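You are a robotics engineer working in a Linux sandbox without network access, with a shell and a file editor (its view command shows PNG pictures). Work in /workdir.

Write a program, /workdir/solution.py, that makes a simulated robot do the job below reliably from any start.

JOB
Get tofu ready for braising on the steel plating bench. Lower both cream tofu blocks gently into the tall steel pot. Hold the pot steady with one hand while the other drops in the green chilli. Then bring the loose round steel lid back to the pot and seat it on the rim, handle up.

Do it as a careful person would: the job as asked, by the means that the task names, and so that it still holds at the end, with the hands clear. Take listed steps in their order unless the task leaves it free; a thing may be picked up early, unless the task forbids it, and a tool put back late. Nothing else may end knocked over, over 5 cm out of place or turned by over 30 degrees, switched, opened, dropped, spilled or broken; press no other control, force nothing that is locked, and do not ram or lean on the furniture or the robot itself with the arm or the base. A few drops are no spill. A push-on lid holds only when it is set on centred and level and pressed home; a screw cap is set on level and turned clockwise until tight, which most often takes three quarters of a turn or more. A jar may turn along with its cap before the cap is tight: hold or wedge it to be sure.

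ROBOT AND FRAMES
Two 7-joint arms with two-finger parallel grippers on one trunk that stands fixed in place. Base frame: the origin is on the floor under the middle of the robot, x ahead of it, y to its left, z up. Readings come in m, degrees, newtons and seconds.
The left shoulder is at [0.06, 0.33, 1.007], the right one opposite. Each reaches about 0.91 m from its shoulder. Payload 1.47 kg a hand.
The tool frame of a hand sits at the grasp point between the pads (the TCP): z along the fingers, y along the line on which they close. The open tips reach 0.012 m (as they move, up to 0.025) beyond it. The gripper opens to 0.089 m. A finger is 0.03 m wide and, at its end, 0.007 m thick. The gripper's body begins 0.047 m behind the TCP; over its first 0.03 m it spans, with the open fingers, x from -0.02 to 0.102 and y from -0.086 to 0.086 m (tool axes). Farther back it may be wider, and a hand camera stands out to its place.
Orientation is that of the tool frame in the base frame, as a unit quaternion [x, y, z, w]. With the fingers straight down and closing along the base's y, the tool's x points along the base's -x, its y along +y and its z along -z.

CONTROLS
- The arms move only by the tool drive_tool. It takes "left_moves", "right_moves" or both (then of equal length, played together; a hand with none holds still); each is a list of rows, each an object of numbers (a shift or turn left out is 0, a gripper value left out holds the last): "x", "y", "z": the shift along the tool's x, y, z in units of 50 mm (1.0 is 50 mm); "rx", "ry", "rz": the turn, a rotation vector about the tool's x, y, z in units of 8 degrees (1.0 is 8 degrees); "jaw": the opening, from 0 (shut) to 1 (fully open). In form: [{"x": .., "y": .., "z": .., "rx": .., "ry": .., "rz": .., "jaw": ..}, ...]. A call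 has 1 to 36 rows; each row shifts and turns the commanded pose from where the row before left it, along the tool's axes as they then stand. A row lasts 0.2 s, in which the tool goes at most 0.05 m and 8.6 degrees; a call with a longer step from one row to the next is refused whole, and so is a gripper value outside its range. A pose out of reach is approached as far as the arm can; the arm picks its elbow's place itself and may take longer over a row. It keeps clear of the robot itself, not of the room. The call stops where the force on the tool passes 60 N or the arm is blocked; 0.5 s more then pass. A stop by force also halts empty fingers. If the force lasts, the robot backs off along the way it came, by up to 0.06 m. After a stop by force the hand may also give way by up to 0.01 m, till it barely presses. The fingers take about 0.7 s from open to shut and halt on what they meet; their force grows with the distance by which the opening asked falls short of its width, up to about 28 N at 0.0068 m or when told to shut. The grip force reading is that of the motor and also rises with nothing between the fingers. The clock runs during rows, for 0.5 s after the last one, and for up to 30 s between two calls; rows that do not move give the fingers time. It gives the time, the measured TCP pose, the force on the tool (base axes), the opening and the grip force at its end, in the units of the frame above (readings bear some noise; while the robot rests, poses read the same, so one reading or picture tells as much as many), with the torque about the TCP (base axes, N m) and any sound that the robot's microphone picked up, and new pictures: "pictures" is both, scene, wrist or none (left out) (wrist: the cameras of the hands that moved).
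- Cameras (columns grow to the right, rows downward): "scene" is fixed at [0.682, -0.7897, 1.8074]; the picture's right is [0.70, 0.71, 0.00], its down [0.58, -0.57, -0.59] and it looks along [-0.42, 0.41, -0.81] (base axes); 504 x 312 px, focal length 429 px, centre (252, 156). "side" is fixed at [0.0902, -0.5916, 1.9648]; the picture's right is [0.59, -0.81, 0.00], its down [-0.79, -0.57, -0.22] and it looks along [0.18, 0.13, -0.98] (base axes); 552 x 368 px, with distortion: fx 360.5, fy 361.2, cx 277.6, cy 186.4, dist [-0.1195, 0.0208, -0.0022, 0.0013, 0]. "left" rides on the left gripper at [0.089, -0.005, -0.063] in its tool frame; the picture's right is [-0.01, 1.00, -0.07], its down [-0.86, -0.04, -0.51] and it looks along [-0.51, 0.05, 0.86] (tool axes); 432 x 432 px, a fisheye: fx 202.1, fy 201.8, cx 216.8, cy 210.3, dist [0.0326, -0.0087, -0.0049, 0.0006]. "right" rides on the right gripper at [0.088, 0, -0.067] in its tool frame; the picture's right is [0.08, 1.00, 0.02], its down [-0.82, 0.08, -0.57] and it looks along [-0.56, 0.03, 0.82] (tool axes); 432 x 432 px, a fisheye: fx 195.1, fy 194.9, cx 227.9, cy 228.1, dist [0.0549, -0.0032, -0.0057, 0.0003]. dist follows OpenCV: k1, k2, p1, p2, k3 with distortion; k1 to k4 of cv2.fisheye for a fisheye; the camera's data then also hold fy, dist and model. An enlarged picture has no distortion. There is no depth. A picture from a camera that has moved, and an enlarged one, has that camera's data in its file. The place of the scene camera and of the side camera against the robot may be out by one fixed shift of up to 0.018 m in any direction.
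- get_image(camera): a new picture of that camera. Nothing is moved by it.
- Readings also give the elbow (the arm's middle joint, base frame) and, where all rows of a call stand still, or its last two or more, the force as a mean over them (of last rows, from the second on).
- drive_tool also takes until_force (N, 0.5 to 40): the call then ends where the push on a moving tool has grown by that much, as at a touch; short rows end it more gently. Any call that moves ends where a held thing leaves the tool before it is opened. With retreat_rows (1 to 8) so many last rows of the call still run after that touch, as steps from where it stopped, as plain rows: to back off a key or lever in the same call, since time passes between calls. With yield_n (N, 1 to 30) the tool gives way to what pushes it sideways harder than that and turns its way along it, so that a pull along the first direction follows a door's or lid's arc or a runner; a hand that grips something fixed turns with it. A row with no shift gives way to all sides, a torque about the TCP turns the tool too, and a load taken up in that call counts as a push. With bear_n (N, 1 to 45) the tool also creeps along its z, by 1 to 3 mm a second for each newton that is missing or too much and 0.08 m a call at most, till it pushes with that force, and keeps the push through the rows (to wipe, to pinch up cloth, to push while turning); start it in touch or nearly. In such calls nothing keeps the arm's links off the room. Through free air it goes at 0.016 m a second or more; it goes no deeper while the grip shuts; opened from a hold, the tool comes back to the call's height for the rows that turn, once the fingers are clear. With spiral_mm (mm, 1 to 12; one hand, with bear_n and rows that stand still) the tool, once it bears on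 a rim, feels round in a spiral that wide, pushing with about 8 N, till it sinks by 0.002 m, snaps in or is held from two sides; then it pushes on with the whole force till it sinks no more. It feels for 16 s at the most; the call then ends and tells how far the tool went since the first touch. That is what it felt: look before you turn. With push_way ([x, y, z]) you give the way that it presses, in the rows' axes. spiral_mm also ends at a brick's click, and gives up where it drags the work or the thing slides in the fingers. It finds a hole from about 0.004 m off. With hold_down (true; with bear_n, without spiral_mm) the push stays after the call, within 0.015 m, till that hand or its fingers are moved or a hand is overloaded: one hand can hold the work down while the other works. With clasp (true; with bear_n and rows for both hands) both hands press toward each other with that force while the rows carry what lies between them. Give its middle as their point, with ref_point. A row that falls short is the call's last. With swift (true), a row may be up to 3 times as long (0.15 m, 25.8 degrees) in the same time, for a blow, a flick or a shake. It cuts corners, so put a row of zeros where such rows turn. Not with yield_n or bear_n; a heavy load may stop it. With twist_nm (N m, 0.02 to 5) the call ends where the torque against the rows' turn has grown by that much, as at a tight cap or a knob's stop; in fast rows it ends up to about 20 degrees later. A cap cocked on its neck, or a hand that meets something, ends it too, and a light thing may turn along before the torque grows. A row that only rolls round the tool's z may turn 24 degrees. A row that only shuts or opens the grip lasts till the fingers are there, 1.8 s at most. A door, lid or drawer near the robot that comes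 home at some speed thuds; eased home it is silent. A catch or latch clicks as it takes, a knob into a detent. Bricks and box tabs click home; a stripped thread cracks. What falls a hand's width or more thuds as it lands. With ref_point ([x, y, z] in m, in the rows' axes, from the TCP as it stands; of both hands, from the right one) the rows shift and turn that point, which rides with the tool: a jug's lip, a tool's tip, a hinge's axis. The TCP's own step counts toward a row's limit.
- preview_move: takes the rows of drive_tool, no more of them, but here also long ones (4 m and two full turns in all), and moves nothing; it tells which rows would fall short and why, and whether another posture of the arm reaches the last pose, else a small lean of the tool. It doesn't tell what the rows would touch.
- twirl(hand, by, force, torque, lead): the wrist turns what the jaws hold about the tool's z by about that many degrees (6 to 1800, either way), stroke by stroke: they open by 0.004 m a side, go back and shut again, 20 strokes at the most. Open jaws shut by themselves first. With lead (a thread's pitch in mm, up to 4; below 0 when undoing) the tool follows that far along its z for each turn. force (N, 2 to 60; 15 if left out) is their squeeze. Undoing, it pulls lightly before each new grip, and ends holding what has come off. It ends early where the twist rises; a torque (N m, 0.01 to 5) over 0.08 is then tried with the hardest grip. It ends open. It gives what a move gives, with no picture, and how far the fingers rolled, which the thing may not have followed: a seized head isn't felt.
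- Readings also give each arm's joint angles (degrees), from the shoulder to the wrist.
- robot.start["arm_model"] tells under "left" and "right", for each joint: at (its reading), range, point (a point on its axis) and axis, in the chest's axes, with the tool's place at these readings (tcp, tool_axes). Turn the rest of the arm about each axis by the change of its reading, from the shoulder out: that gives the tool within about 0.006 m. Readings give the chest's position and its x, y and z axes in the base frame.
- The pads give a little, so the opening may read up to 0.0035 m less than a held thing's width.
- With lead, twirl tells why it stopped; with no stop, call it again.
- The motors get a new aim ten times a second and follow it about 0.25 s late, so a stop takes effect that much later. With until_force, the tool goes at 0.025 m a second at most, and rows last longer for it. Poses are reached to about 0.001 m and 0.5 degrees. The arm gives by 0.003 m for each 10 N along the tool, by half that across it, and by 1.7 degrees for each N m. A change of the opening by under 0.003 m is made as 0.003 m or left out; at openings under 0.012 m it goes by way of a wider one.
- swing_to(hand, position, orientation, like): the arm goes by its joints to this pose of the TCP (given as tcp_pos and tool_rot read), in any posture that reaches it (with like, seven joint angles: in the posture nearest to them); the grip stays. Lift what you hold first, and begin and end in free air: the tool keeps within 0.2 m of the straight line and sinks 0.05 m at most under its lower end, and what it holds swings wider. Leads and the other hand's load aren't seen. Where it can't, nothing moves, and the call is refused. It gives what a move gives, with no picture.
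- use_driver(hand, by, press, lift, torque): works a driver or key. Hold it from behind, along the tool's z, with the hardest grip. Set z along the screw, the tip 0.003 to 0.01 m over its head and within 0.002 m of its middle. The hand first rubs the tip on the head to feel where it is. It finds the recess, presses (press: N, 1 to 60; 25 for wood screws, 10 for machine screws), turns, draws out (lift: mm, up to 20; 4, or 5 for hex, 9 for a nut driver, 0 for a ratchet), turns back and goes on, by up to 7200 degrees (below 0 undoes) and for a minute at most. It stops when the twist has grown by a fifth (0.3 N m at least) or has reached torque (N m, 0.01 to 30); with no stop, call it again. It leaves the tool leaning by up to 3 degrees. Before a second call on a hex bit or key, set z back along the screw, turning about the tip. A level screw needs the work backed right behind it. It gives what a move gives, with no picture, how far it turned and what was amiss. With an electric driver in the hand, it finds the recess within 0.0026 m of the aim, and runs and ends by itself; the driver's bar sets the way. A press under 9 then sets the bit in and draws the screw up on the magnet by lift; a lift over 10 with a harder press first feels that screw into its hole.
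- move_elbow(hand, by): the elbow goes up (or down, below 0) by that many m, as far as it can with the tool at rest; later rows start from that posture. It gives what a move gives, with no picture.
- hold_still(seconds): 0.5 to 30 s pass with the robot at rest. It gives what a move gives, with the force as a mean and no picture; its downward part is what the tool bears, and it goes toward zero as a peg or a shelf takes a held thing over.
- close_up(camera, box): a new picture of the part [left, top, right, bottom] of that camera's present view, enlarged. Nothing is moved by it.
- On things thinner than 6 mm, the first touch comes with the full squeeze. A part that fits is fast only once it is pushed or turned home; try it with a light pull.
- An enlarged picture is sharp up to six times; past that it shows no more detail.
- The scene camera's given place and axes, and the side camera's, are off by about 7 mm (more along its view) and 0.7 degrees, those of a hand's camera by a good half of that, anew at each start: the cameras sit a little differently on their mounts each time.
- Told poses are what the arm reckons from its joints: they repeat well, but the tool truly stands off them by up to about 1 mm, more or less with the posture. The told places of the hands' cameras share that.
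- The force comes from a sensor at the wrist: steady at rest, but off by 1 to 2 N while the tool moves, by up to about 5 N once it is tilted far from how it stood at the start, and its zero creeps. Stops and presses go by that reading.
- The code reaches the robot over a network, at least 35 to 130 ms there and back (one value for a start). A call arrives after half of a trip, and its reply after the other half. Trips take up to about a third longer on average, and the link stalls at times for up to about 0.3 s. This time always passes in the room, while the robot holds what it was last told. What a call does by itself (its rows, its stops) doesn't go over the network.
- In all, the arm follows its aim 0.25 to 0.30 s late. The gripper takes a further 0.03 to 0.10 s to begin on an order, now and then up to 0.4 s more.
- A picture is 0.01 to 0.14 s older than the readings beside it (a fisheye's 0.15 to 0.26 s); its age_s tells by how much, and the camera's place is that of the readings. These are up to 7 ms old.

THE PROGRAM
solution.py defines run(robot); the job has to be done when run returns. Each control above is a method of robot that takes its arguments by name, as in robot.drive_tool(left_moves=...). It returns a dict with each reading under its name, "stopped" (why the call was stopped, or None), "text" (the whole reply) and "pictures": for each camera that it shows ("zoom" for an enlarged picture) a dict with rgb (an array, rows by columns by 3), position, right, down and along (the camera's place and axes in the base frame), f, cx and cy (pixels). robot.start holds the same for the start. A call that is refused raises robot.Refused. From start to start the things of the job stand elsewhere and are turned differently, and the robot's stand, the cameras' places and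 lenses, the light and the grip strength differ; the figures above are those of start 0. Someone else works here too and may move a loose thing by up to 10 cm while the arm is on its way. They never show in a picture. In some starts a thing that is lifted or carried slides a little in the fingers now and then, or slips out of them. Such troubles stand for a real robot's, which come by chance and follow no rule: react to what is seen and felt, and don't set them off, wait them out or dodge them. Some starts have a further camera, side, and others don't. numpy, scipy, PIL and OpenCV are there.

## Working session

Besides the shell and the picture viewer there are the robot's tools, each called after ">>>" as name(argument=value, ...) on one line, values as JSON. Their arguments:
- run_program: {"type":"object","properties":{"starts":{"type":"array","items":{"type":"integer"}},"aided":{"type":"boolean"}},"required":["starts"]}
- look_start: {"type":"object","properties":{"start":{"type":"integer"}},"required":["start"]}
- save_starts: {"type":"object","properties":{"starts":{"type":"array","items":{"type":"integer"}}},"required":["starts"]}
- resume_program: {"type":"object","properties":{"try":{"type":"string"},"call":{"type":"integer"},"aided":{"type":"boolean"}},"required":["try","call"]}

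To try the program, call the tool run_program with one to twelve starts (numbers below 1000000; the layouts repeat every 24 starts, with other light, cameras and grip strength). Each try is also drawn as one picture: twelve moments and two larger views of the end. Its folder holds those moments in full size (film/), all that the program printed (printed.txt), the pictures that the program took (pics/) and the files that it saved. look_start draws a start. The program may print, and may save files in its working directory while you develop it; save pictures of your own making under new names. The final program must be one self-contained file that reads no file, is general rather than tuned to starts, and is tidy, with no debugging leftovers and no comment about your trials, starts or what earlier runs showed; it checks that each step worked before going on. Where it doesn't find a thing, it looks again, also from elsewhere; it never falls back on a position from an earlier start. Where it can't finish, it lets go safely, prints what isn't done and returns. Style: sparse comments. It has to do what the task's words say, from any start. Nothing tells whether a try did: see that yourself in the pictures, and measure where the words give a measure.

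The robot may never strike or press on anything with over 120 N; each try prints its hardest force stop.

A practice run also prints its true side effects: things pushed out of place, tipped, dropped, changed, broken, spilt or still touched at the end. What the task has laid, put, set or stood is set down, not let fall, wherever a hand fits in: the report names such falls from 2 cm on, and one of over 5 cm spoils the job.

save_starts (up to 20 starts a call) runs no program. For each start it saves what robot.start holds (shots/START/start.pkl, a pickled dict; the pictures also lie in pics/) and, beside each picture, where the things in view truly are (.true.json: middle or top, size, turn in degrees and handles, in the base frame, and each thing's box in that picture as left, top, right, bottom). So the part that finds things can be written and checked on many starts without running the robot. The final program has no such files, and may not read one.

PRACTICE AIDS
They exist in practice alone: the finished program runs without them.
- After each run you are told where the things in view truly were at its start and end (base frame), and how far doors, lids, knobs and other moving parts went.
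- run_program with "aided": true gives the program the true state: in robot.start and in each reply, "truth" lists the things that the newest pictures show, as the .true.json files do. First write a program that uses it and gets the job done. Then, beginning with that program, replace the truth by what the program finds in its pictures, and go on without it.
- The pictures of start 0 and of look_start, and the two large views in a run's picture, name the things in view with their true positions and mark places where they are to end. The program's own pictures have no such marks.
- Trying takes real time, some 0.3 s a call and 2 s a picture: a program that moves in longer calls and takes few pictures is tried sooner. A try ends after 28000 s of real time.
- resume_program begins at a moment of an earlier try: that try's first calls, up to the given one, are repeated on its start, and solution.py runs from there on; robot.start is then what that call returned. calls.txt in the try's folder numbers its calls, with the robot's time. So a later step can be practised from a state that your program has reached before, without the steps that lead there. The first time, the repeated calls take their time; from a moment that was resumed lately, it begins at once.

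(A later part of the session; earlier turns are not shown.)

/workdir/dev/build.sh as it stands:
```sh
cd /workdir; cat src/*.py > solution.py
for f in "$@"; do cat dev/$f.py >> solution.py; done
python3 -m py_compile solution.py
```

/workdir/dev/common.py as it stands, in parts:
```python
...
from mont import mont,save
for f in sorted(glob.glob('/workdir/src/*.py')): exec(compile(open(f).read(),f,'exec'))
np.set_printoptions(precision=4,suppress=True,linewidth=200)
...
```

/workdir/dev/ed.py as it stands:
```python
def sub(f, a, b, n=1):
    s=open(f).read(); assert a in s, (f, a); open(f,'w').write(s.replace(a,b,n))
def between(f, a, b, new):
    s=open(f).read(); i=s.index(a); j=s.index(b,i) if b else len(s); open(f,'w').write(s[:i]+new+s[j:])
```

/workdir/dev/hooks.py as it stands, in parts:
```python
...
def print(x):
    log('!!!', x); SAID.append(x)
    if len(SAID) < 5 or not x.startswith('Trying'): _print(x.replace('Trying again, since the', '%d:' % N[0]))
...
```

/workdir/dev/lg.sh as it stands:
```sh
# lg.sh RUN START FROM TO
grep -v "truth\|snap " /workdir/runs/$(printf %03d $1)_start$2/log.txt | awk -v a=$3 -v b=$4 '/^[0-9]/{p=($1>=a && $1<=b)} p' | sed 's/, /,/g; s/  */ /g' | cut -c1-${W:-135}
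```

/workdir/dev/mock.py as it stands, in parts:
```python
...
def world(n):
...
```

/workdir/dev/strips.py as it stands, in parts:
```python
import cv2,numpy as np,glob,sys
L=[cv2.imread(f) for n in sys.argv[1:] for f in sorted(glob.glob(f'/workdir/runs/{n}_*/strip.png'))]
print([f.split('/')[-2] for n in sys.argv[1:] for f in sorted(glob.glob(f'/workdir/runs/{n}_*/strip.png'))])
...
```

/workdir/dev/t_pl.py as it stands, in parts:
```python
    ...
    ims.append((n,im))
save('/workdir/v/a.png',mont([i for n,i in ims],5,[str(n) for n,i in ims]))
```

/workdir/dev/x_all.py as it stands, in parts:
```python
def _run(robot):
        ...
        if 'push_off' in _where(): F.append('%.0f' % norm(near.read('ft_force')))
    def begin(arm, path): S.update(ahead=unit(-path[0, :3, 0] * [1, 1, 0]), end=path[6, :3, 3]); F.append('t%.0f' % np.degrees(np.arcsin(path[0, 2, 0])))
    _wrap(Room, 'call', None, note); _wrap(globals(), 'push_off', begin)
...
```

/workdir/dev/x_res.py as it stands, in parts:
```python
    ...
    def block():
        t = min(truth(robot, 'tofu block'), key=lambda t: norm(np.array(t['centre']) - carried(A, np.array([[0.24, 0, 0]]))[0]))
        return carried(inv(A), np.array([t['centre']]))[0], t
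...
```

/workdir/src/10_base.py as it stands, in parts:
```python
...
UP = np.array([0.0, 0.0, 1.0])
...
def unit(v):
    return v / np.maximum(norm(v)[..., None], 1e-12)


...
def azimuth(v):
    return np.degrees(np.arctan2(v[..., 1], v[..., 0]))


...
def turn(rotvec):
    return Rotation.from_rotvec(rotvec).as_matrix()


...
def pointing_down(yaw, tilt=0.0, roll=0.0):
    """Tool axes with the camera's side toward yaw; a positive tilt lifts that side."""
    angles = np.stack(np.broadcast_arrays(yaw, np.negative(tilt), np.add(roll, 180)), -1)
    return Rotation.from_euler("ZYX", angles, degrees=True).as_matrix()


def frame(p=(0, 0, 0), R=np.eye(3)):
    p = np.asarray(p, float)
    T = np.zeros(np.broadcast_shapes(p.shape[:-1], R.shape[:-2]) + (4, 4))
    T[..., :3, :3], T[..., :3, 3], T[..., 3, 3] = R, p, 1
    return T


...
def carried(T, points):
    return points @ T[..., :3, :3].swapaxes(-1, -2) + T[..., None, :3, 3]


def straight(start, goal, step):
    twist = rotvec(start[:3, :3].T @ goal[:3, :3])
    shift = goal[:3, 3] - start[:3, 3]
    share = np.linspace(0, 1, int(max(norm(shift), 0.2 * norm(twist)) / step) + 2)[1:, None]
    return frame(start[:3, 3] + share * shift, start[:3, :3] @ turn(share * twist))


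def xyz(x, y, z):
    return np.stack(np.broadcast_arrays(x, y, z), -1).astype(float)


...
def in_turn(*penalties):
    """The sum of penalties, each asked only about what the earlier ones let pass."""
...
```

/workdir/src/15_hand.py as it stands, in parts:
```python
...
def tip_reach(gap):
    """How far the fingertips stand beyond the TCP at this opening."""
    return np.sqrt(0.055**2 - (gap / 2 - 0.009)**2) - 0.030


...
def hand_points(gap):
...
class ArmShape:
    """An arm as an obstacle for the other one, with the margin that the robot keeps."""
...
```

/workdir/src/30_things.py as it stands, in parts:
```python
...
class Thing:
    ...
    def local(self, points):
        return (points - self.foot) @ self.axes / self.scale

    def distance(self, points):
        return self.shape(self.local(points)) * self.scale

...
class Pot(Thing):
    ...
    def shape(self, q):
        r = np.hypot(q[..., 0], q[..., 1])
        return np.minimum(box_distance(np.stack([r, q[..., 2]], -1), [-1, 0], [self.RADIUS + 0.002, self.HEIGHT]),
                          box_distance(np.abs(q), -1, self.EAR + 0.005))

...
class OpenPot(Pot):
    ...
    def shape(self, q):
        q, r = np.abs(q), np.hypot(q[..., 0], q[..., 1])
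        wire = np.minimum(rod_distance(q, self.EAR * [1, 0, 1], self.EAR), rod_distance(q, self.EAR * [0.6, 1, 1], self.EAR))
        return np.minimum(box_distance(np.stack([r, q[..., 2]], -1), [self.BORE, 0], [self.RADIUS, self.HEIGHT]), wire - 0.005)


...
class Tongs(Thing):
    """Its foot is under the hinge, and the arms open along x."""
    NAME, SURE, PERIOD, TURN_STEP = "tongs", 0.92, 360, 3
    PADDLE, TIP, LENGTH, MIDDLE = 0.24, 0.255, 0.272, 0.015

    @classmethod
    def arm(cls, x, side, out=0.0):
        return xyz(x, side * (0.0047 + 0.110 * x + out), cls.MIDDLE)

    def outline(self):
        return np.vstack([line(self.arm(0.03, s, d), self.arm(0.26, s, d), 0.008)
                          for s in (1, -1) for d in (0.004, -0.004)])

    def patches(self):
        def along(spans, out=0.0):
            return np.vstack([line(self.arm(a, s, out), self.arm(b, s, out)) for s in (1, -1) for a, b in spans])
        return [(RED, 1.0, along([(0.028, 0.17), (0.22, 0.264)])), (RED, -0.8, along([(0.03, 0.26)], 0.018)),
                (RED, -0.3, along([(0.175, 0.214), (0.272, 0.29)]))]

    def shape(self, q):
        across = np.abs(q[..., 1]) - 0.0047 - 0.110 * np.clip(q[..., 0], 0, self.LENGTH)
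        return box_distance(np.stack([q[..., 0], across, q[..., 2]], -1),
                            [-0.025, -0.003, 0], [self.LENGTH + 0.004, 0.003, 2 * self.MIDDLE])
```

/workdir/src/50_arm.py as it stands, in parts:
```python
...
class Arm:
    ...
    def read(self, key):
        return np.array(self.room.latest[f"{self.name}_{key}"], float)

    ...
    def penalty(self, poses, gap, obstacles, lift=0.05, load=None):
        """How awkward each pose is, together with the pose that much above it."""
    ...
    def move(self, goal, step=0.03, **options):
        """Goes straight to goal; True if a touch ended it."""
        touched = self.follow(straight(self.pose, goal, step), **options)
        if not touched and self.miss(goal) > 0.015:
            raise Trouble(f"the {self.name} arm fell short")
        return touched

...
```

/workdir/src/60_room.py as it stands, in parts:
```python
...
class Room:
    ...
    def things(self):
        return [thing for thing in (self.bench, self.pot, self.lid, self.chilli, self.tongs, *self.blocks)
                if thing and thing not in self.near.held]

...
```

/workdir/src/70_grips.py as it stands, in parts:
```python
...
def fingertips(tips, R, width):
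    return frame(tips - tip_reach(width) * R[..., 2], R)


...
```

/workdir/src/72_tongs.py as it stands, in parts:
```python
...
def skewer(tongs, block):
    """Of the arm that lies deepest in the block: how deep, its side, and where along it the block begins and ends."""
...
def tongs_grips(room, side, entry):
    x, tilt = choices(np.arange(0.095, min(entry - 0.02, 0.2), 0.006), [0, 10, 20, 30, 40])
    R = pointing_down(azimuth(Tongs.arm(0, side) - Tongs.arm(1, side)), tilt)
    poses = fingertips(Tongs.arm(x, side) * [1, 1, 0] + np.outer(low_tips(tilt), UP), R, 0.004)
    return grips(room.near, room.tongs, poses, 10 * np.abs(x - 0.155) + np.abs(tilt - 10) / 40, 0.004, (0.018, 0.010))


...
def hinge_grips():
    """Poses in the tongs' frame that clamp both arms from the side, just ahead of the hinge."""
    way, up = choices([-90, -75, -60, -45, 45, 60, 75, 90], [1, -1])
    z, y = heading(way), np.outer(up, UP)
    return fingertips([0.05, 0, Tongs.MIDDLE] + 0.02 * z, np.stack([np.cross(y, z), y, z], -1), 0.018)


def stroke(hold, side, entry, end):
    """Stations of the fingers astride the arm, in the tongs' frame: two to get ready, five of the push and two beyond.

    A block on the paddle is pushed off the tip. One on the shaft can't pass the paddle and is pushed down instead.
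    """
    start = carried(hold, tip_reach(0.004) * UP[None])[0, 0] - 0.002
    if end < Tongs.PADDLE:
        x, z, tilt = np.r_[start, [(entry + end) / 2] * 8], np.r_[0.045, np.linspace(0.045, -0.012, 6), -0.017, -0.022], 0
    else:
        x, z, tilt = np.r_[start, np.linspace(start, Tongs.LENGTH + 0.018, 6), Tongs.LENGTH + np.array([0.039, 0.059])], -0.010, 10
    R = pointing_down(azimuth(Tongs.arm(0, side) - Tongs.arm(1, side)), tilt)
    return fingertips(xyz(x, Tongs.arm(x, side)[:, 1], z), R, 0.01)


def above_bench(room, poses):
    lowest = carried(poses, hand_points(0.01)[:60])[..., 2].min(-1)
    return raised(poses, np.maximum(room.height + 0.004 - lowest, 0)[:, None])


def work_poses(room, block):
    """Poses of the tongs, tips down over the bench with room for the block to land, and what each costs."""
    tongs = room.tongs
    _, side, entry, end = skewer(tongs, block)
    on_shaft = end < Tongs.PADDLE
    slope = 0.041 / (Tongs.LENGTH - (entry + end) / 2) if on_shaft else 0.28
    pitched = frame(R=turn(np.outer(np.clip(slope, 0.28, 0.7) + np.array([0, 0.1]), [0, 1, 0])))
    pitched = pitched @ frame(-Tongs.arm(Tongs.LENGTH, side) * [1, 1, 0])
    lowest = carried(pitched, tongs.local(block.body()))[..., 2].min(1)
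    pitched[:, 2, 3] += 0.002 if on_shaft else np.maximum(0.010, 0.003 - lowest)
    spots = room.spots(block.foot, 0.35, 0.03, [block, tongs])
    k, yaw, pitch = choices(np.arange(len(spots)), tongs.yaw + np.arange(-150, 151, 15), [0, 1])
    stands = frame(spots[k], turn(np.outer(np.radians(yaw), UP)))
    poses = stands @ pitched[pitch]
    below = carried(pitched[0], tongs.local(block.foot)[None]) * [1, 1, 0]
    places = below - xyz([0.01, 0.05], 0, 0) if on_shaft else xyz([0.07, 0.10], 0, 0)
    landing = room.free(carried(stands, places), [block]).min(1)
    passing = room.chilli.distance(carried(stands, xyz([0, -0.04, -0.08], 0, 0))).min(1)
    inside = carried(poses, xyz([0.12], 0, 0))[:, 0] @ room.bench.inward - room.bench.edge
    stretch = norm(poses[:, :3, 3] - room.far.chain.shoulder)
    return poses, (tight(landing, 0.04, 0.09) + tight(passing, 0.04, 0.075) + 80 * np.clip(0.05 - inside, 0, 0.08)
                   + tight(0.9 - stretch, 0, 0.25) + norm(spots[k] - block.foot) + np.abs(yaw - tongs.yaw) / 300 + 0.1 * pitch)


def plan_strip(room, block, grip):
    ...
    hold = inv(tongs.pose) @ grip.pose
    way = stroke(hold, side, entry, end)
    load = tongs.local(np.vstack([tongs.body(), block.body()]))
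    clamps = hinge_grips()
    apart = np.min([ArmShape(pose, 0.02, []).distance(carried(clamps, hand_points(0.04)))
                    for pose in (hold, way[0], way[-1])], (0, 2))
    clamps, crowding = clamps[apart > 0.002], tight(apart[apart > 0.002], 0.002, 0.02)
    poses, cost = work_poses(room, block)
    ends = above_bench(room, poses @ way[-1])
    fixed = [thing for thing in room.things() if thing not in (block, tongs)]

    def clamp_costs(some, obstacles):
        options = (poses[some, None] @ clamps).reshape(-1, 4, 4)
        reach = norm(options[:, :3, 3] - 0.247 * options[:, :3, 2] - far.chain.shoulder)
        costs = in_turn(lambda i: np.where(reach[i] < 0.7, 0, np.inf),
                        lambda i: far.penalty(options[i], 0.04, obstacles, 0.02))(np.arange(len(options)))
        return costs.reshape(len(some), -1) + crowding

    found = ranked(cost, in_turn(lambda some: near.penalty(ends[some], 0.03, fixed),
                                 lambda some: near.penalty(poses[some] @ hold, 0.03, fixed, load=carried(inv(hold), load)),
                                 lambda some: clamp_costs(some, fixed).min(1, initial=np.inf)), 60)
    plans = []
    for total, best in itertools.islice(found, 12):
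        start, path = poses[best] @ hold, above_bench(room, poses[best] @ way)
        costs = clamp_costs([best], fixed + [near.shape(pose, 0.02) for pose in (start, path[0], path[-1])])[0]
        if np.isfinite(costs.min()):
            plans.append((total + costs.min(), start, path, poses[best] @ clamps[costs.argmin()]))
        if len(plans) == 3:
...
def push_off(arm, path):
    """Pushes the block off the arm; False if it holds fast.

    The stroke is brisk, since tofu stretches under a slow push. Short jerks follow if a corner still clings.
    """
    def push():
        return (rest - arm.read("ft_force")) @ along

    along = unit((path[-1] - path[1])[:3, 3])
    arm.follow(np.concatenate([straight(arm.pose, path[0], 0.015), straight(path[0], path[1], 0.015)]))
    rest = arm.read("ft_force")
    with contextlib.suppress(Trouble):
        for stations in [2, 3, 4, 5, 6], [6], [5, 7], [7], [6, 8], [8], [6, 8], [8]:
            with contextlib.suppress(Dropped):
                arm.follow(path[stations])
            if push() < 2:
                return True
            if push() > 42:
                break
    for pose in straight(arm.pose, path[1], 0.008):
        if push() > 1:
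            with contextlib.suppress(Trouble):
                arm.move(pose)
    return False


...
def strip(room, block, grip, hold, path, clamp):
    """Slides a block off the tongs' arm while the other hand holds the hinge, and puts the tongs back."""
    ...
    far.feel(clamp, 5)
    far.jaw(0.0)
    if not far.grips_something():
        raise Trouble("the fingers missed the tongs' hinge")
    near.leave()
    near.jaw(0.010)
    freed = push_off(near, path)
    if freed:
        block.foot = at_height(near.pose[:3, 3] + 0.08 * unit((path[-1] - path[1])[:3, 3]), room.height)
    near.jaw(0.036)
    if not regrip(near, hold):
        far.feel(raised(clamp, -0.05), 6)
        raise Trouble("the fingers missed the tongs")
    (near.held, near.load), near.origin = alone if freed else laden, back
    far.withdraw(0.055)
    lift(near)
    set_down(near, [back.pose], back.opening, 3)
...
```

>>> run_program(starts=[120,121,132,137,138,142], aided=true)

```text
start 120: the program ran to its end; ended at 101 s after 51 calls; force stops 0; side effects: none; picture: runs/093_start120/film.png
truly, at the start (base frame, m): tofu block middle [0.524, -0.366, 0.834]; soup pot middle [0.385, -0.459, 0.909], turned 83.0 degrees; tofu block middle [0.623, -0.277, 0.834]; chilli middle [0.562, -0.183, 0.829], turned -128.0 degrees; pot lid middle [0.065, -0.669, 0.839], turned -112.0 degrees
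truly, at the end (base frame, m): tofu block middle [0.393, -0.451, 0.849]; soup pot middle [0.385, -0.459, 0.909], turned 83.0 degrees; tofu block middle [0.5, -0.335, 0.834]; chilli middle [0.562, -0.183, 0.829], turned -128.0 degrees; pot lid middle [0.065, -0.669, 0.839], turned -112.0 degrees; tongs middle [0.714, -0.33, 0.834], turned -168.0 degrees; induction plate heat dial middle [0.636, -0.492, 0.855], turned to 210.0 degrees (shut 210.0, open 0.0); side plate middle [0.772, 0.0, 0.854], turned 111.0 degrees; sizzle board middle [0.927, -0.18, 0.927], turned 152.0 degrees; side plate middle [0.772, 0.0, 0.843], turned -107.0 degrees; sizzle board middle [0.926, -0.179, 0.903], turned 151.0 degrees; side plate middle [0.773, -0.001, 0.832], turned 106.0 degrees; sizzle board middle [0.926, -0.18, 0.879], turned 151.0 degrees; sizzle board middle [0.925, -0.18, 0.855], turned 151.0 degrees; induction plate middle [0.812, -0.572, 0.851], turned -139.0 degrees; side plate middle [0.586, -0.275, 0.609], turned 85.0 degrees
truly, parts that move: induction plate heat dial turns from 210 (shut) to 0 (open) degrees: 210 at the start, 210 to 210 on the way, 210 at the end
t39 1 4 6 5 4 6 7 7 6 2 1 landed -0.016 -0.033 sides [47. 72. 46. 67.] top 0.036

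start 121: the program ran to its end; ended at 87 s after 38 calls; force stops 0; side effects: none; picture: runs/093_start121/film.png
truly, at the start (base frame, m): tofu block middle [0.534, -0.345, 0.827]; soup pot middle [0.403, -0.518, 0.902], turned 144.0 degrees; tofu block middle [0.629, -0.252, 0.827]; chilli middle [0.536, -0.165, 0.822], turned -124.0 degrees; pot lid middle [0.159, -0.637, 0.832], turned 115.0 degrees
truly, at the end (base frame, m): tofu block middle [0.414, -0.508, 0.843]; soup pot middle [0.403, -0.518, 0.902], turned 144.0 degrees; tofu block middle [0.495, -0.348, 0.827]; chilli middle [0.536, -0.165, 0.822], turned -124.0 degrees; pot lid middle [0.159, -0.637, 0.832], turned 115.0 degrees; induction plate heat dial middle [0.652, -0.466, 0.849], turned to 210.0 degrees (shut 210.0, open 0.0); tongs middle [0.704, -0.296, 0.827], turned -173.0 degrees; side plate middle [0.527, -0.257, 0.658], turned -160.0 degrees; rice bowl middle [0.364, -0.346, 0.624], turned 55.0 degrees; side plate middle [0.527, -0.258, 0.647], turned 117.0 degrees; side plate middle [0.527, -0.258, 0.636], turned 105.0 degrees; rice bowl middle [0.364, -0.346, 0.61], turned -63.0 degrees; side plate middle [0.528, -0.258, 0.625], turned -138.0 degrees; rice bowl middle [0.365, -0.346, 0.596], turned -86.0 degrees; side plate middle [0.527, -0.258, 0.614], turned -111.0 degrees; rice bowl middle [0.364, -0.346, 0.582], turned -33.0 degrees
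truly, parts that move: induction plate heat dial turns from 210 (shut) to 0 (open) degrees: 210 at the start, 210 to 210 on the way, 210 at the end
t37 1 1 landed -0.011 -0.003 sides [68. 47. 68. 49.] top 0.030

start 132: the program ran to its end; ended at 98 s after 51 calls; force stops 0; side effects: none; picture: runs/093_start132/film.png
truly, at the start (base frame, m): tofu block middle [0.508, -0.411, 0.844]; soup pot middle [0.401, -0.507, 0.919], turned -47.0 degrees; tofu block middle [0.612, -0.323, 0.845]; chilli middle [0.673, -0.225, 0.839], turned -160.0 degrees; pot lid middle [0.1, -0.675, 0.849], turned -179.0 degrees
truly, at the end (base frame, m): tofu block middle [0.458, -0.484, 0.854]; soup pot middle [0.32, -0.515, 0.919], turned -48.0 degrees; tofu block middle [0.518, -0.275, 0.844]; chilli middle [0.673, -0.225, 0.839], turned -160.0 degrees; pot lid middle [0.1, -0.675, 0.849], turned -179.0 degrees; tongs middle [0.68, -0.376, 0.844], turned -170.0 degrees; induction plate heat dial middle [0.618, -0.539, 0.866], turned to 210.0 degrees (shut 210.0, open 0.0); side plate middle [0.751, -0.065, 0.864], turned 169.0 degrees; side plate middle [0.751, -0.065, 0.853], turned -50.0 degrees; side plate middle [0.752, -0.065, 0.842], turned 164.0 degrees; induction plate middle [0.794, -0.62, 0.862], turned -139.0 degrees; sizzle plate middle [0.807, -0.636, 0.912], turned 131.0 degrees; sizzle board middle [0.939, -0.177, 0.937], turned 169.0 degrees; rice bowl middle [0.404, -0.427, 0.641], turned -9.0 degrees; sizzle board middle [0.938, -0.177, 0.913], turned 169.0 degrees; sizzle board middle [0.938, -0.178, 0.889], turned 169.0 degrees
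truly, parts that move: induction plate heat dial turns from 210 (shut) to 0 (open) degrees: 210 at the start, 210 to 210 on the way, 210 at the end
t28 0 3 4 6 6 9 10 10 9 3 0 landed -0.001 -0.029 sides [67. 48. 73. 48.] top 0.030

start 137: the program ran to its end; ended at 95 s after 49 calls; force stops 0; side effects: none; picture: runs/093_start137/film.png
truly, at the start (base frame, m): tofu block middle [0.521, -0.342, 0.841]; soup pot middle [0.424, -0.532, 0.916], turned 113.0 degrees; tofu block middle [0.615, -0.251, 0.841]; chilli middle [0.301, -0.364, 0.836], turned 3.0 degrees; pot lid middle [0.115, -0.644, 0.846], turned 74.0 degrees
truly, at the end (base frame, m): tofu block middle [0.412, -0.51, 0.847]; soup pot middle [0.424, -0.532, 0.916], turned 113.0 degrees; tofu block middle [0.475, -0.296, 0.84]; chilli middle [0.301, -0.364, 0.836], turned 3.0 degrees; pot lid middle [0.115, -0.644, 0.846], turned 74.0 degrees; tongs middle [0.712, -0.268, 0.841], turned -148.0 degrees; induction plate heat dial middle [0.638, -0.464, 0.862], turned to 210.0 degrees (shut 210.0, open 0.0); side plate middle [0.749, 0.008, 0.861], turned 120.0 degrees; side plate middle [0.749, 0.007, 0.85], turned -98.0 degrees; side plate middle [0.75, 0.007, 0.839], turned 115.0 degrees; sizzle board middle [0.936, -0.117, 0.934], turned 154.0 degrees; sizzle board middle [0.935, -0.116, 0.91], turned 153.0 degrees; sizzle board middle [0.935, -0.117, 0.886], turned 153.0 degrees; induction plate middle [0.817, -0.537, 0.858], turned -136.0 degrees; sizzle plate middle [0.831, -0.551, 0.909], turned 134.0 degrees; sizzle board middle [0.935, -0.117, 0.862], turned 154.0 degrees
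truly, parts that move: induction plate heat dial turns from 210 (shut) to 0 (open) degrees: 210 at the start, 210 to 210 on the way, 210 at the end
t35 0 6 6 9 9 11 10 11 10 5 1 landed -0.014 -0.031 sides [48. 76. 54. 74.] top 0.039

start 138: the program ran to its end; ended at 98 s after 48 calls; force stops 0; side effects: none; picture: runs/093_start138/film.png
truly, at the start (base frame, m): tofu block middle [0.531, -0.388, 0.826]; soup pot middle [0.434, -0.552, 0.901], turned 139.0 degrees; tofu block middle [0.621, -0.294, 0.827]; chilli middle [0.574, -0.16, 0.821], turned 47.0 degrees; pot lid middle [0.192, -0.633, 0.831], turned 160.0 degrees
truly, at the end (base frame, m): tofu block middle [0.445, -0.542, 0.842]; soup pot middle [0.434, -0.552, 0.901], turned 139.0 degrees; tofu block middle [0.59, -0.265, 0.827]; chilli middle [0.574, -0.16, 0.821], turned 47.0 degrees; pot lid middle [0.192, -0.633, 0.831], turned 160.0 degrees; tongs middle [0.721, -0.304, 0.826], turned -137.0 degrees; induction plate heat dial middle [0.65, -0.508, 0.848], turned to 210.0 degrees (shut 210.0, open 0.0); side plate middle [0.754, -0.04, 0.846], turned -165.0 degrees; side plate middle [0.755, -0.04, 0.835], turned -23.0 degrees; side plate middle [0.756, -0.039, 0.825], turned -170.0 degrees; sizzle board middle [0.94, -0.154, 0.919], turned 155.0 degrees; side plate middle [0.568, -0.339, 0.602], turned 42.0 degrees; induction plate middle [0.831, -0.576, 0.844], turned -135.0 degrees; sizzle board middle [0.939, -0.153, 0.895], turned 155.0 degrees; sizzle plate middle [0.845, -0.591, 0.894], turned 135.0 degrees; sizzle board middle [0.939, -0.154, 0.871], turned 154.0 degrees
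truly, parts that move: induction plate heat dial turns from 210 (shut) to 0 (open) degrees: 210 at the start, 210 to 210 on the way, 210 at the end
t39 1 16 10 6 4 7 7 8 7 3 2 landed -0.085 0.092 sides [81. 51. 69. 48.] top 0.033

start 142: the program ran to its end; ended at 94 s after 47 calls; force stops 0; side effects: none; picture: runs/093_start142/film.png
truly, at the start (base frame, m): tofu block middle [0.57, -0.284, 0.839]; soup pot middle [0.43, -0.391, 0.915], turned 58.0 degrees; tofu block middle [0.656, -0.186, 0.84]; chilli middle [0.694, -0.07, 0.835], turned 177.0 degrees; pot lid middle [0.234, -0.567, 0.845], turned 61.0 degrees
truly, at the end (base frame, m): tofu block middle [0.437, -0.367, 0.845]; soup pot middle [0.43, -0.391, 0.915], turned 58.0 degrees; tofu block middle [0.644, -0.198, 0.831]; chilli middle [0.694, -0.07, 0.835], turned 177.0 degrees; pot lid middle [0.234, -0.567, 0.845], turned 61.0 degrees; tongs middle [0.744, -0.21, 0.842], turned -154.0 degrees; induction plate heat dial middle [0.697, -0.395, 0.861], turned to 210.0 degrees (shut 210.0, open 0.0); side plate middle [0.751, 0.086, 0.86], turned 114.0 degrees; side plate middle [0.751, 0.085, 0.849], turned -104.0 degrees; side plate middle [0.547, -0.187, 0.67], turned -131.0 degrees; side plate middle [0.752, 0.085, 0.838], turned 109.0 degrees; side plate middle [0.548, -0.188, 0.648], turned 134.0 degrees; side plate middle [0.548, -0.188, 0.626], turned -83.0 degrees; side plate middle [0.547, -0.188, 0.615], turned 56.0 degrees; sizzle board middle [0.965, 0.001, 0.932], turned 177.0 degrees; induction plate middle [0.882, -0.451, 0.857], turned -131.0 degrees
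truly, parts that move: induction plate heat dial turns from 210 (shut) to 0 (open) degrees: 210 at the start, 210 to 210 on the way, 210 at the end
t31 1 4 8 10 10 12 14 14 13 7 3 landed 0.046 0.038 sides [65. 29. 70. 56.] top 0.047
```

```bash
cd /workdir; cat > dev/row.py <<'E'
import cv2,numpy as np,glob,sys
R=[]
for n in sys.argv[1:]:
    L=[]
    for f in sorted(glob.glob(f'/workdir/runs/{n}_*/strip.png')):
        i=cv2.imread(f); i=cv2.resize(i,None,fx=.7,fy=.7,interpolation=cv2.INTER_AREA); cv2.putText(i,f.split('start')[-1].split('/')[0],(2,14),0,.5,(0,255,255)); L.append(i)
    R.append(np.hstack(L))
w=max(i.shape[1] for i in R)
cv2.imwrite('/workdir/v/a.png',np.vstack([np.pad(i,((0,0),(0,w-i.shape[1]),(0,0))) for i in R]))
E
python3 dev/row.py 093
```

```text
(no output)
```

View /workdir/v/a.png

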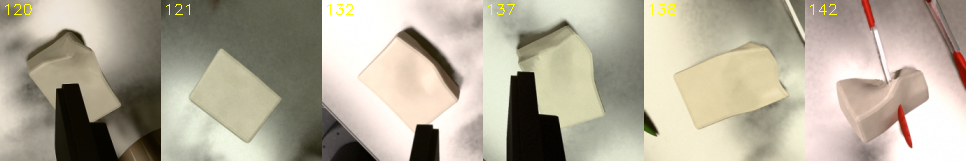

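```bash
cd /workdir/dev; cat > e_.py <<'E'
from ed import *
S='/workdir/src/'; T=S+'72_tongs.py'
sub(T,'slope = 0.041 /','slope = 0.057 /')
sub(S+'30_things.py','PADDLE, TIP, LENGTH, MIDDLE = 0.24,','PADDLE, TIP, LENGTH, MIDDLE = 0.219,')
E
python3 e_.py; cd ..; bash dev/build.sh; cd dev; python3 t_pl.py; cat > t_.py <<'E'
from mock import *
for n in (23,12):
  room=world(n); t=room.tongs; near=room.near
  b=min(room.blocks,key=lambda b:t.distance(b.middle)); room.blocks=[b]
  _,side,entry,end=skewer(t,b)
  for g in itertools.islice(tongs_grips(room,side,entry),3):
    hold=inv(t.pose)@g.pose; way=stroke(hold,side,entry,end); cl=hinge_grips()
    print(n,round(g.cost,1),hold[:3,3].round(3),round(np.degrees(np.arccos(-hold[2,2]))),[(1000*ArmShape(p,.02,[]).distance(carried(cl,hand_points(.04))).min(1)).round().max() for p in (hold,way[0],way[1],way[-1])])
    poses,cost=work_poses(room,b); ok=np.isfinite(cost); poses=poses[ok]; fixed=[x for x in room.things() if x not in (b,t)]
    print(ok.sum(),np.isfinite(near.penalty(poses@way[-1],.03,fixed)).sum(),np.isfinite(near.penalty(poses@hold,.03,fixed)).sum())
E
python3 t_.py
```

```text
0 12.8(3) 1s | 1 8.9(6) 2s | 12 6.4(9) 2s | 17 7.3(3) 2s | 18 7.5(2) 1s | 22 13.7(-11) 1s | 23  2s | 3 6.2(3) 1s | 4 3.9(9) 1s | 5 2.3(4) 1s | 8 5.7(4) 1s | 13 2.6(5) 1s | 14 2.9(11) 2s | 19 5.2(5) 2s | 23 0.4 [ 0.117 -0.018  0.03 ] 10 [np.float64(11.0), np.float64(14.0), np.float64(44.0), np.float64(1.0)]
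795 379 473
23 0.5 [ 0.111 -0.017  0.03 ] 10 [np.float64(11.0), np.float64(8.0), np.float64(44.0), np.float64(1.0)]
795 379 489
23 0.6 [ 0.123 -0.018  0.03 ] 10 [np.float64(13.0), np.float64(20.0), np.float64(44.0), np.float64(1.0)]
795 379 456
12 0.7 [ 0.129 -0.019  0.03 ] 10 [np.float64(14.0), np.float64(26.0), np.float64(51.0), np.float64(7.0)]
549 245 320
12 0.7 [ 0.121 -0.018  0.032] 20 [np.float64(22.0), np.float64(14.0), np.float64(51.0), np.float64(7.0)]
549 245 251
12 0.8 [ 0.127 -0.019  0.032] 20 [np.float64(25.0), np.float64(20.0), np.float64(51.0), np.float64(7.0)]
549 245 238
```

```bash
cd /workdir/dev; cat > e_.py <<'E'
from ed import *
S='/workdir/src/'; T=S+'72_tongs.py'
between(T,'def stroke(','def above_bench','''def stroke(hold, side, end):
    """Stations of the fingers astride the arm, in the tongs' frame. The last eight are those of the push.

    A block on the paddle is pushed off the tip. One farther up is slid clear of the paddle and pushed down off the shaft.
    """
    start = carried(hold, tip_reach(0.004) * UP[None])[0, 0] - 0.002
    if end < Tongs.PADDLE:
        ahead = max(end + 0.028, 0.22)
        stations = [(start, 0.045), (ahead, 0.045), (ahead, 0.003), (0.212, 0.0), (0.22, 0.0), (0.22, 0.045)]
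        stations += [(0.177, z) for z in (*np.linspace(0.045, -0.012, 6), -0.017, -0.022)]
    else:
        stations = [(x, -0.01) for x in (*np.linspace(start, 0.29, 6), 0.311, 0.331)]
    x, z = np.transpose(stations)
    R = pointing_down(azimuth(Tongs.arm(0, side) - Tongs.arm(1, side)), 10)
    return fingertips(xyz(x, Tongs.arm(x, side)[:, 1], z), R, 0.01)


''')
sub(T,'stroke(hold, side, entry, end)','stroke(hold, side, end)')
sub(T,'_, side, entry, end = skewer(tongs, block)','_, side, _, end = skewer(tongs, block)',2)
between(T,'    slope = 0.057','    pitched = pitched @','''    pitched = frame(R=turn(np.outer(np.radians([34, 40] if on_shaft else [16, 22]), [0, 1, 0])))
''')
sub(T,'''    below = carried(pitched[0], tongs.local(block.foot)[None]) * [1, 1, 0]
''','''    below = carried(pitched[0], tongs.local(block.foot) - xyz([max(end - 0.2, 0)], 0, 0)) * [1, 1, 0]
''')
sub(S+'30_things.py','PADDLE, TIP, LENGTH, MIDDLE = 0.219,','PADDLE, TIP, LENGTH, MIDDLE = 0.242,')
between(T,'    along = unit((path[-1] - path[1])','            with contextlib.suppress(Dropped):','''    ready, path = [arm.pose, *path[:-7]], path[-8:]
    along = unit((path[-1] - path[0])[:3, 3])
    rest = arm.read("ft_force")
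    with contextlib.suppress(Trouble):
        for pose in ready[1:]:
            with contextlib.suppress(Dropped):
                arm.move(pose, 0.015)
        for stations in [1, 2, 3, 4, 5], [5], [4, 6], [6], [5, 7], [7], [5, 7], [7]:
''')
sub(T,'ready, path = [arm.pose, *path[:-7]], path[-8:]','ready, path = path[:-7], path[-8:]'); sub(T,'ready[1:]','ready')
sub(T,'straight(arm.pose, path[1], 0.008)','straight(arm.pose, path[0], 0.008)')
sub(T,'unit((path[-1] - path[1])[:3, 3]), room.height)','unit((path[-1] - path[-8])[:3, 3]), room.height)')
sub('x_all.py','path[6, :3, 3]','path[-3, :3, 3]')
E
python3 e_.py; cd ..; bash dev/build.sh; cd dev; python3 t_pl.py; cd ..; bash dev/build.sh hooks world x_var x_all
```

```text
0 3.0(9) 1s | 1 2.1(13) 1s | 12 3.4(8) 1s | 17 1.3(10) 2s | 18 1.3(12) 1s | 22 3.2(12) 1s | 23 3.9(9) 2s | 3 6.2(3) 1s | 4 3.9(9) 1s | 5 2.3(4) 1s | 8 5.7(4) 1s | 13 2.6(5) 1s | 14 2.9(12) 1s | 19 5.2(5) 2s | 
```

>>> run_program(starts=[120,132,137,138,142,143], aided=true)

```text
start 120: the program ran to its end; ended at 101 s after 49 calls; force stops 0; side effects: none; picture: runs/094_start120/film.png
truly, at the start (base frame, m): tofu block middle [0.524, -0.366, 0.834]; soup pot middle [0.385, -0.459, 0.909], turned 83.0 degrees; tofu block middle [0.623, -0.277, 0.834]; chilli middle [0.562, -0.183, 0.829], turned -128.0 degrees; pot lid middle [0.065, -0.669, 0.839], turned -112.0 degrees
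truly, at the end (base frame, m): tofu block middle [0.396, -0.449, 0.849]; soup pot middle [0.385, -0.459, 0.909], turned 83.0 degrees; tofu block middle [0.639, -0.258, 0.834]; chilli middle [0.562, -0.183, 0.829], turned -128.0 degrees; pot lid middle [0.065, -0.669, 0.839], turned -112.0 degrees; induction plate heat dial middle [0.636, -0.492, 0.855], turned to 210.0 degrees (shut 210.0, open 0.0); tongs middle [0.715, -0.329, 0.834], turned -168.0 degrees; rice bowl middle [0.351, -0.371, 0.63], turned -14.0 degrees; rice bowl middle [0.351, -0.371, 0.616], turned -133.0 degrees; rice bowl middle [0.351, -0.372, 0.602], turned -155.0 degrees
truly, parts that move: induction plate heat dial turns from 210 (shut) to 0 (open) degrees: 210 at the start, 210 to 210 on the way, 210 at the end
t44 1 1 1 6 3 1 1 2 2 landed -0.016 0.124 sides [49. 70. 49. 68.] top 0.029

start 132: the program ran to its end; ended at 90 s after 44 calls; force stops 0; side effects: none; picture: runs/094_start132/film.png
truly, at the start (base frame, m): tofu block middle [0.508, -0.411, 0.844]; soup pot middle [0.401, -0.507, 0.919], turned -47.0 degrees; tofu block middle [0.612, -0.323, 0.845]; chilli middle [0.673, -0.225, 0.839], turned -160.0 degrees; pot lid middle [0.1, -0.675, 0.849], turned -179.0 degrees
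truly, at the end (base frame, m): tofu block middle [0.43, -0.479, 0.86]; soup pot middle [0.401, -0.507, 0.919], turned -47.0 degrees; tofu block middle [0.633, -0.318, 0.846]; chilli middle [0.673, -0.225, 0.839], turned -160.0 degrees; pot lid middle [0.1, -0.675, 0.849], turned -179.0 degrees; induction plate heat dial middle [0.618, -0.539, 0.866], turned to 210.0 degrees (shut 210.0, open 0.0); tongs middle [0.679, -0.378, 0.846], turned -166.0 degrees; rice bowl middle [0.404, -0.427, 0.641], turned -9.0 degrees; rice bowl middle [0.404, -0.426, 0.627], turned -127.0 degrees; rice bowl middle [0.404, -0.427, 0.613], turned -150.0 degrees
truly, parts that move: induction plate heat dial turns from 210 (shut) to 0 (open) degrees: 210 at the start, 210 to 210 on the way, 210 at the end
t44 1 1 1 2 1 1 1 3 landed 0.060 -0.120 sides [28. 68. 28. 67.] top 0.055

start 137: the program ran to its end; ended at 90 s after 41 calls; force stops 0; side effects: tongs was pushed out of place; tongs/arm is still touched; tofu is still touched; picture: runs/094_start137/film.png
truly, at the start (base frame, m): tofu block middle [0.521, -0.342, 0.841]; soup pot middle [0.424, -0.532, 0.916], turned 113.0 degrees; tofu block middle [0.615, -0.251, 0.841]; chilli middle [0.301, -0.364, 0.836], turned 3.0 degrees; pot lid middle [0.115, -0.644, 0.846], turned 74.0 degrees
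truly, at the end (base frame, m): tofu block middle [0.41, -0.511, 0.847]; soup pot middle [0.424, -0.532, 0.916], turned 113.0 degrees; tofu block middle [0.353, -0.33, 0.98]; chilli middle [0.301, -0.364, 0.836], turned 3.0 degrees; pot lid middle [0.115, -0.644, 0.846], turned 74.0 degrees; tongs middle [0.369, -0.364, 1.024], turned -152.0 degrees; induction plate heat dial middle [0.638, -0.464, 0.862], turned to 210.0 degrees (shut 210.0, open 0.0)
truly, parts that move: induction plate heat dial turns from 210 (shut) to 0 (open) degrees: 210 at the start, 210 to 210 on the way, 210 at the end
t44 1 1 1 1 0 0 0 2 the right arm found no way landed -0.048 -0.152 sides [82. 26. 80. 27.] top 0.215

start 138: the program ran to its end; ended at 98 s after 53 calls; force stops 0; side effects: none; picture: runs/094_start138/film.png
truly, at the start (base frame, m): tofu block middle [0.531, -0.388, 0.826]; soup pot middle [0.434, -0.552, 0.901], turned 139.0 degrees; tofu block middle [0.621, -0.294, 0.827]; chilli middle [0.574, -0.16, 0.821], turned 47.0 degrees; pot lid middle [0.192, -0.633, 0.831], turned 160.0 degrees
truly, at the end (base frame, m): tofu block middle [0.445, -0.539, 0.842]; soup pot middle [0.434, -0.552, 0.901], turned 139.0 degrees; tofu block middle [0.622, -0.287, 0.83]; chilli middle [0.574, -0.16, 0.821], turned 47.0 degrees; pot lid middle [0.192, -0.633, 0.831], turned 160.0 degrees; tongs middle [0.721, -0.303, 0.828], turned -138.0 degrees; induction plate heat dial middle [0.65, -0.508, 0.848], turned to 210.0 degrees (shut 210.0, open 0.0); side plate middle [0.754, -0.04, 0.846], turned -165.0 degrees; side plate middle [0.755, -0.04, 0.835], turned -23.0 degrees; side plate middle [0.756, -0.039, 0.825], turned -170.0 degrees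; sizzle board middle [0.94, -0.154, 0.919], turned 155.0 degrees; side plate middle [0.568, -0.339, 0.602], turned 42.0 degrees; sizzle board middle [0.939, -0.153, 0.895], turned 155.0 degrees; induction plate middle [0.831, -0.576, 0.844], turned -135.0 degrees; sizzle plate middle [0.845, -0.591, 0.894], turned 135.0 degrees; sizzle board middle [0.939, -0.154, 0.871], turned 154.0 degrees
truly, parts that move: induction plate heat dial turns from 210 (shut) to 0 (open) degrees: 210 at the start, 210 to 210 on the way, 210 at the end
t44 1 1 1 10 5 1 1 2 2 4 4 5 5 5 5 2 1 landed -0.039 0.092 sides [54. 71. 59. 68.] top 0.044

start 142: the program ran to its end; ended at 93 s after 46 calls; force stops 0; side effects: tongs tipped; tongs was pushed out of place; picture: runs/094_start142/film.png
truly, at the start (base frame, m): tofu block middle [0.57, -0.284, 0.839]; soup pot middle [0.43, -0.391, 0.915], turned 58.0 degrees; tofu block middle [0.656, -0.186, 0.84]; chilli middle [0.694, -0.07, 0.835], turned 177.0 degrees; pot lid middle [0.234, -0.567, 0.845], turned 61.0 degrees
truly, at the end (base frame, m): tofu block middle [0.426, -0.427, 0.845]; soup pot middle [0.43, -0.391, 0.915], turned 58.0 degrees; tofu block middle [0.731, -0.188, 0.84]; chilli middle [0.694, -0.07, 0.835], turned 177.0 degrees; pot lid middle [0.234, -0.567, 0.845], turned 61.0 degrees; tongs middle [0.756, -0.222, 0.841], turned -142.0 degrees; side plate middle [0.751, 0.086, 0.86], turned 114.0 degrees; side plate middle [0.751, 0.085, 0.849], turned -104.0 degrees; induction plate heat dial middle [0.697, -0.395, 0.861], turned to 210.0 degrees (shut 210.0, open 0.0); side plate middle [0.752, 0.085, 0.838], turned 109.0 degrees; side plate middle [0.547, -0.187,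 0.67], turned -131.0 degrees; side plate middle [0.548, -0.188, 0.648], turned 134.0 degrees; side plate middle [0.548, -0.188, 0.626], turned -83.0 degrees; side plate middle [0.547, -0.188, 0.615], turned 56.0 degrees; sizzle board middle [0.965, 0.001, 0.932], turned 177.0 degrees; sizzle board middle [0.964, 0.001, 0.908], turned 177.0 degrees
truly, parts that move: induction plate heat dial turns from 210 (shut) to 0 (open) degrees: 210 at the start, 210 to 210 on the way, 210 at the end
t44 1 1 1 2 1 1 1 11 3 2 landed 0.022 0.101 sides [47. 67. 54. 67.] top 0.045

start 143: the program ran to its end; ended at 89 s after 40 calls; force stops 0; side effects: none; picture: runs/094_start143/film.png
truly, at the start (base frame, m): tofu block middle [0.559, -0.263, 0.843]; soup pot middle [0.475, -0.398, 0.918], turned -41.0 degrees; tofu block middle [0.638, -0.16, 0.843]; chilli middle [0.624, -0.041, 0.838], turned -172.0 degrees; pot lid middle [0.193, -0.636, 0.848], turned 88.0 degrees
truly, at the end (base frame, m): tofu block middle [0.487, -0.382, 0.858]; soup pot middle [0.475, -0.398, 0.918], turned -41.0 degrees; tofu block middle [0.637, -0.163, 0.843]; chilli middle [0.624, -0.041, 0.838], turned -172.0 degrees; pot lid middle [0.193, -0.636, 0.848], turned 88.0 degrees; tongs middle [0.715, -0.163, 0.843], turned -119.0 degrees; induction plate heat dial middle [0.691, -0.368, 0.865], turned to 210.0 degrees (shut 210.0, open 0.0); side plate middle [0.715, 0.113, 0.863], turned 119.0 degrees; side plate middle [0.715, 0.113, 0.852], turned -99.0 degrees; side plate middle [0.716, 0.112, 0.841], turned 115.0 degrees; sizzle board middle [0.934, 0.044, 0.936], turned -154.0 degrees; sizzle board middle [0.933, 0.043, 0.912], turned -154.0 degrees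; induction plate middle [0.879, -0.415, 0.86], turned -128.0 degrees; sizzle plate middle [0.895, -0.428, 0.911], turned 142.0 degrees; sizzle board middle [0.934, 0.043, 0.888], turned -154.0 degrees
truly, parts that move: induction plate heat dial turns from 210 (shut) to 0 (open) degrees: 210 at the start, 210 to 210 on the way, 210 at the end
t44 1 1 landed 0.029 0.091 sides [49. 70. 49. 68.] top 0.030
```

```bash
cd /workdir; python3 dev/row.py 094
```

```text
(no output)
```

View /workdir/v/a.png

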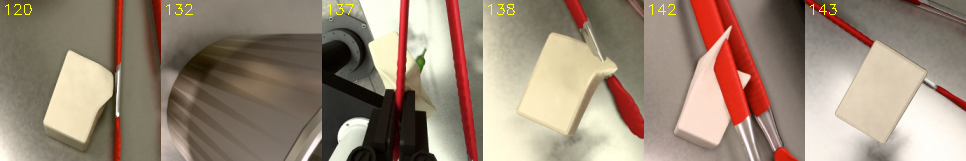

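```bash
cd /workdir; W=190 bash dev/lg.sh 94 143 20 27; W=150 bash dev/lg.sh 94 137 17 19;  W=150 bash dev/lg.sh 94 137 35 38
```

```text
20 52s jaw l[0.4783,-0.139,0.9675] F[-0.4,1.2,0.9] g17.9/27.6 q[16,29,13,104,87,71,-10] 
21 54s jaw r[0.5286,-0.1923,0.9373] F[0.3,-0.4,0.4] g9.9/0.0 q[-4,34,11,78,19,102,-138] 
22 55s push_off/move r[0.5465,-0.2023,0.9722] F[0.8,-0.3,0.6] g9.9/0.0 q[-4,38,12,66,18,110,-136] 
23 57s push_off/move r[0.6079,-0.2496,0.9187] F[0.0,-0.5,0.6] g9.9/0.1 q[-4,68,12,23,14,125,-135] 
24 58s jaw r[0.6076,-0.2494,0.9183] F[0.4,-0.3,0.5] g36.0/0.0 q[-4,68,12,23,14,125,-135] 
25 63s regrip/feel/move r[0.5277,-0.194,0.9388] F[0.4,-0.3,0.3] g36.0/0.1 q[-4,34,12,78,18,102,-138] 
26 65s regrip/jaw r[0.5272,-0.1932,0.9392] F[1.2,1.7,0.7] g4.0/25.9 q[-4,34,12,78,18,102,-138] 
27 66s withdraw/jaw l[0.4781,-0.1389,0.9672] F[-0.1,1.1,0.8] g55.2/0.0 q[16,29,13,105,87,71,-10] 
17 46s move r[0.5043,-0.2963,0.9219] F[0.3,-0.2,-2.4] g3.9/26.1 q[0,20,-14,102,34,92,-139] 
18 50s travel l[0.5109,-0.1555,0.98] F[1.3,0.5,-1.0] g55.0/0.0 q[18,44,13,75,65,82,2] 
19 54s feel/move l[0.4798,-0.2053,0.9671] F[0.9,0.9,-0.7] g55.0/0.1 q[22,44,15,77,67,75,2] 
35 80s withdraw/park/travel l[0.3293,0.3303,1.2462] F[0.2,0.0,0.1] g55.4/0.0 q[0,-28,0,95,0,112,10] 
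36 81s lift/move r[0.5051,-0.2961,0.9686] F[0.6,-0.6,-2.1] g4.7/28.2 q[0,18,-15,98,34,97,-136] 
37 85s set_down/travel r[0.6861,-0.2456,0.903] F[0.8,-0.9,6.8] g4.7/27.7 q[24,28,-21,94,17,49,-29] 
38 90s travel r[0.342,-0.3374,1.039] F[0.0,-0.2,-2.1] g4.7/27.8 q[18,-54,-17,148,-10,70,-14] 
cpu 3.799152721
```

```bash
cd /workdir/dev; cat > e_.py <<'E'
from ed import *
S='/workdir/src/'; T=S+'72_tongs.py'
between(T,'def stroke(','def above_bench','''def stroke(hold, side, entry, end):
    """Stations of the fingers astride the arm, in the tongs' frame: two to get ready, five of the push and two beyond.

    A block on the paddle is pushed off the tip. One farther up would catch on the paddle, and is pushed down instead.
    """
    start = carried(hold, tip_reach(0.004) * UP[None])[0, 0] - 0.002
    if end < Tongs.PADDLE:
        x = np.r_[start, [max((entry + end) / 2, 0.185)] * 8]
        z, tilt = np.r_[0.045, np.linspace(0.045, -0.018, 6), -0.022, -0.026], 0
    else:
        x, z, tilt = np.r_[start, np.linspace(start, 0.29, 6), 0.311, 0.331], -0.01, 10
    R = pointing_down(azimuth(Tongs.arm(0, side) - Tongs.arm(1, side)), tilt)
    return fingertips(xyz(x, Tongs.arm(x, side)[:, 1], z), R, 0.01)


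''')
sub(T,'stroke(hold, side, end)','stroke(hold, side, entry, end)')
sub(T,'''    _, side, _, end = skewer(tongs, block)
    hold =''','''    _, side, entry, end = skewer(tongs, block)
    hold =''')
sub(T,'tongs.local(block.foot) - xyz([max(end - 0.2, 0)], 0, 0))','tongs.local(block.foot)[None])')
sub(T,'+= 0.002 if on_shaft else','+= 0.018 if on_shaft else')
between(T,'    ready, path = path[:-7]','            with contextlib.suppress(Dropped):\n                arm.follow','''    along = unit((path[-1] - path[1])[:3, 3])
    rest = arm.read("ft_force")
    with contextlib.suppress(Trouble):
        arm.move(path[0], 0.015)
        arm.move(path[1], 0.015)
        rest = arm.read("ft_force")
        for stations in [2, 3, 4, 5, 6], [6], [5, 7], [7], [6, 8], [8], [6, 8], [8]:
''')
sub(T,'straight(arm.pose, path[0], 0.008)','straight(arm.pose, path[1], 0.008)')
sub(T,'path[-1] - path[-8]','path[-1] - path[1]')
sub(T,'''    ends = above_bench(room, poses @ way[-1])
''','')
sub(T,'''in_turn(lambda some: near.penalty(ends[some], 0.03, fixed),
''','''in_turn(lambda some: near.penalty(above_bench(room, poses[some] @ way[-1]), 0.03, fixed) / 2,
                                 lambda some: near.penalty(poses[some] @ way[1], 0.03, fixed, 0) / 2,
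''')
E
python3 e_.py; cd ..; bash dev/build.sh; cd dev; python3 t_pl.py; cd ..; bash dev/build.sh hooks world x_var x_all
```

```text
0 2.8(9) 1s | 1 4.2(11) 2s | 12 7.2(12) 3s | 17 2.0(9) 2s | 18 2.4(8) 1s | 22 5.3(8) 2s | 23  2s | 3 5.7(3) 1s | 4 2.9(9) 1s | 5 2.0(4) 1s | 8 4.8(4) 1s | 13 2.4(5) 1s | 14 2.9(12) 2s | 19 4.8(5) 2s | 
```

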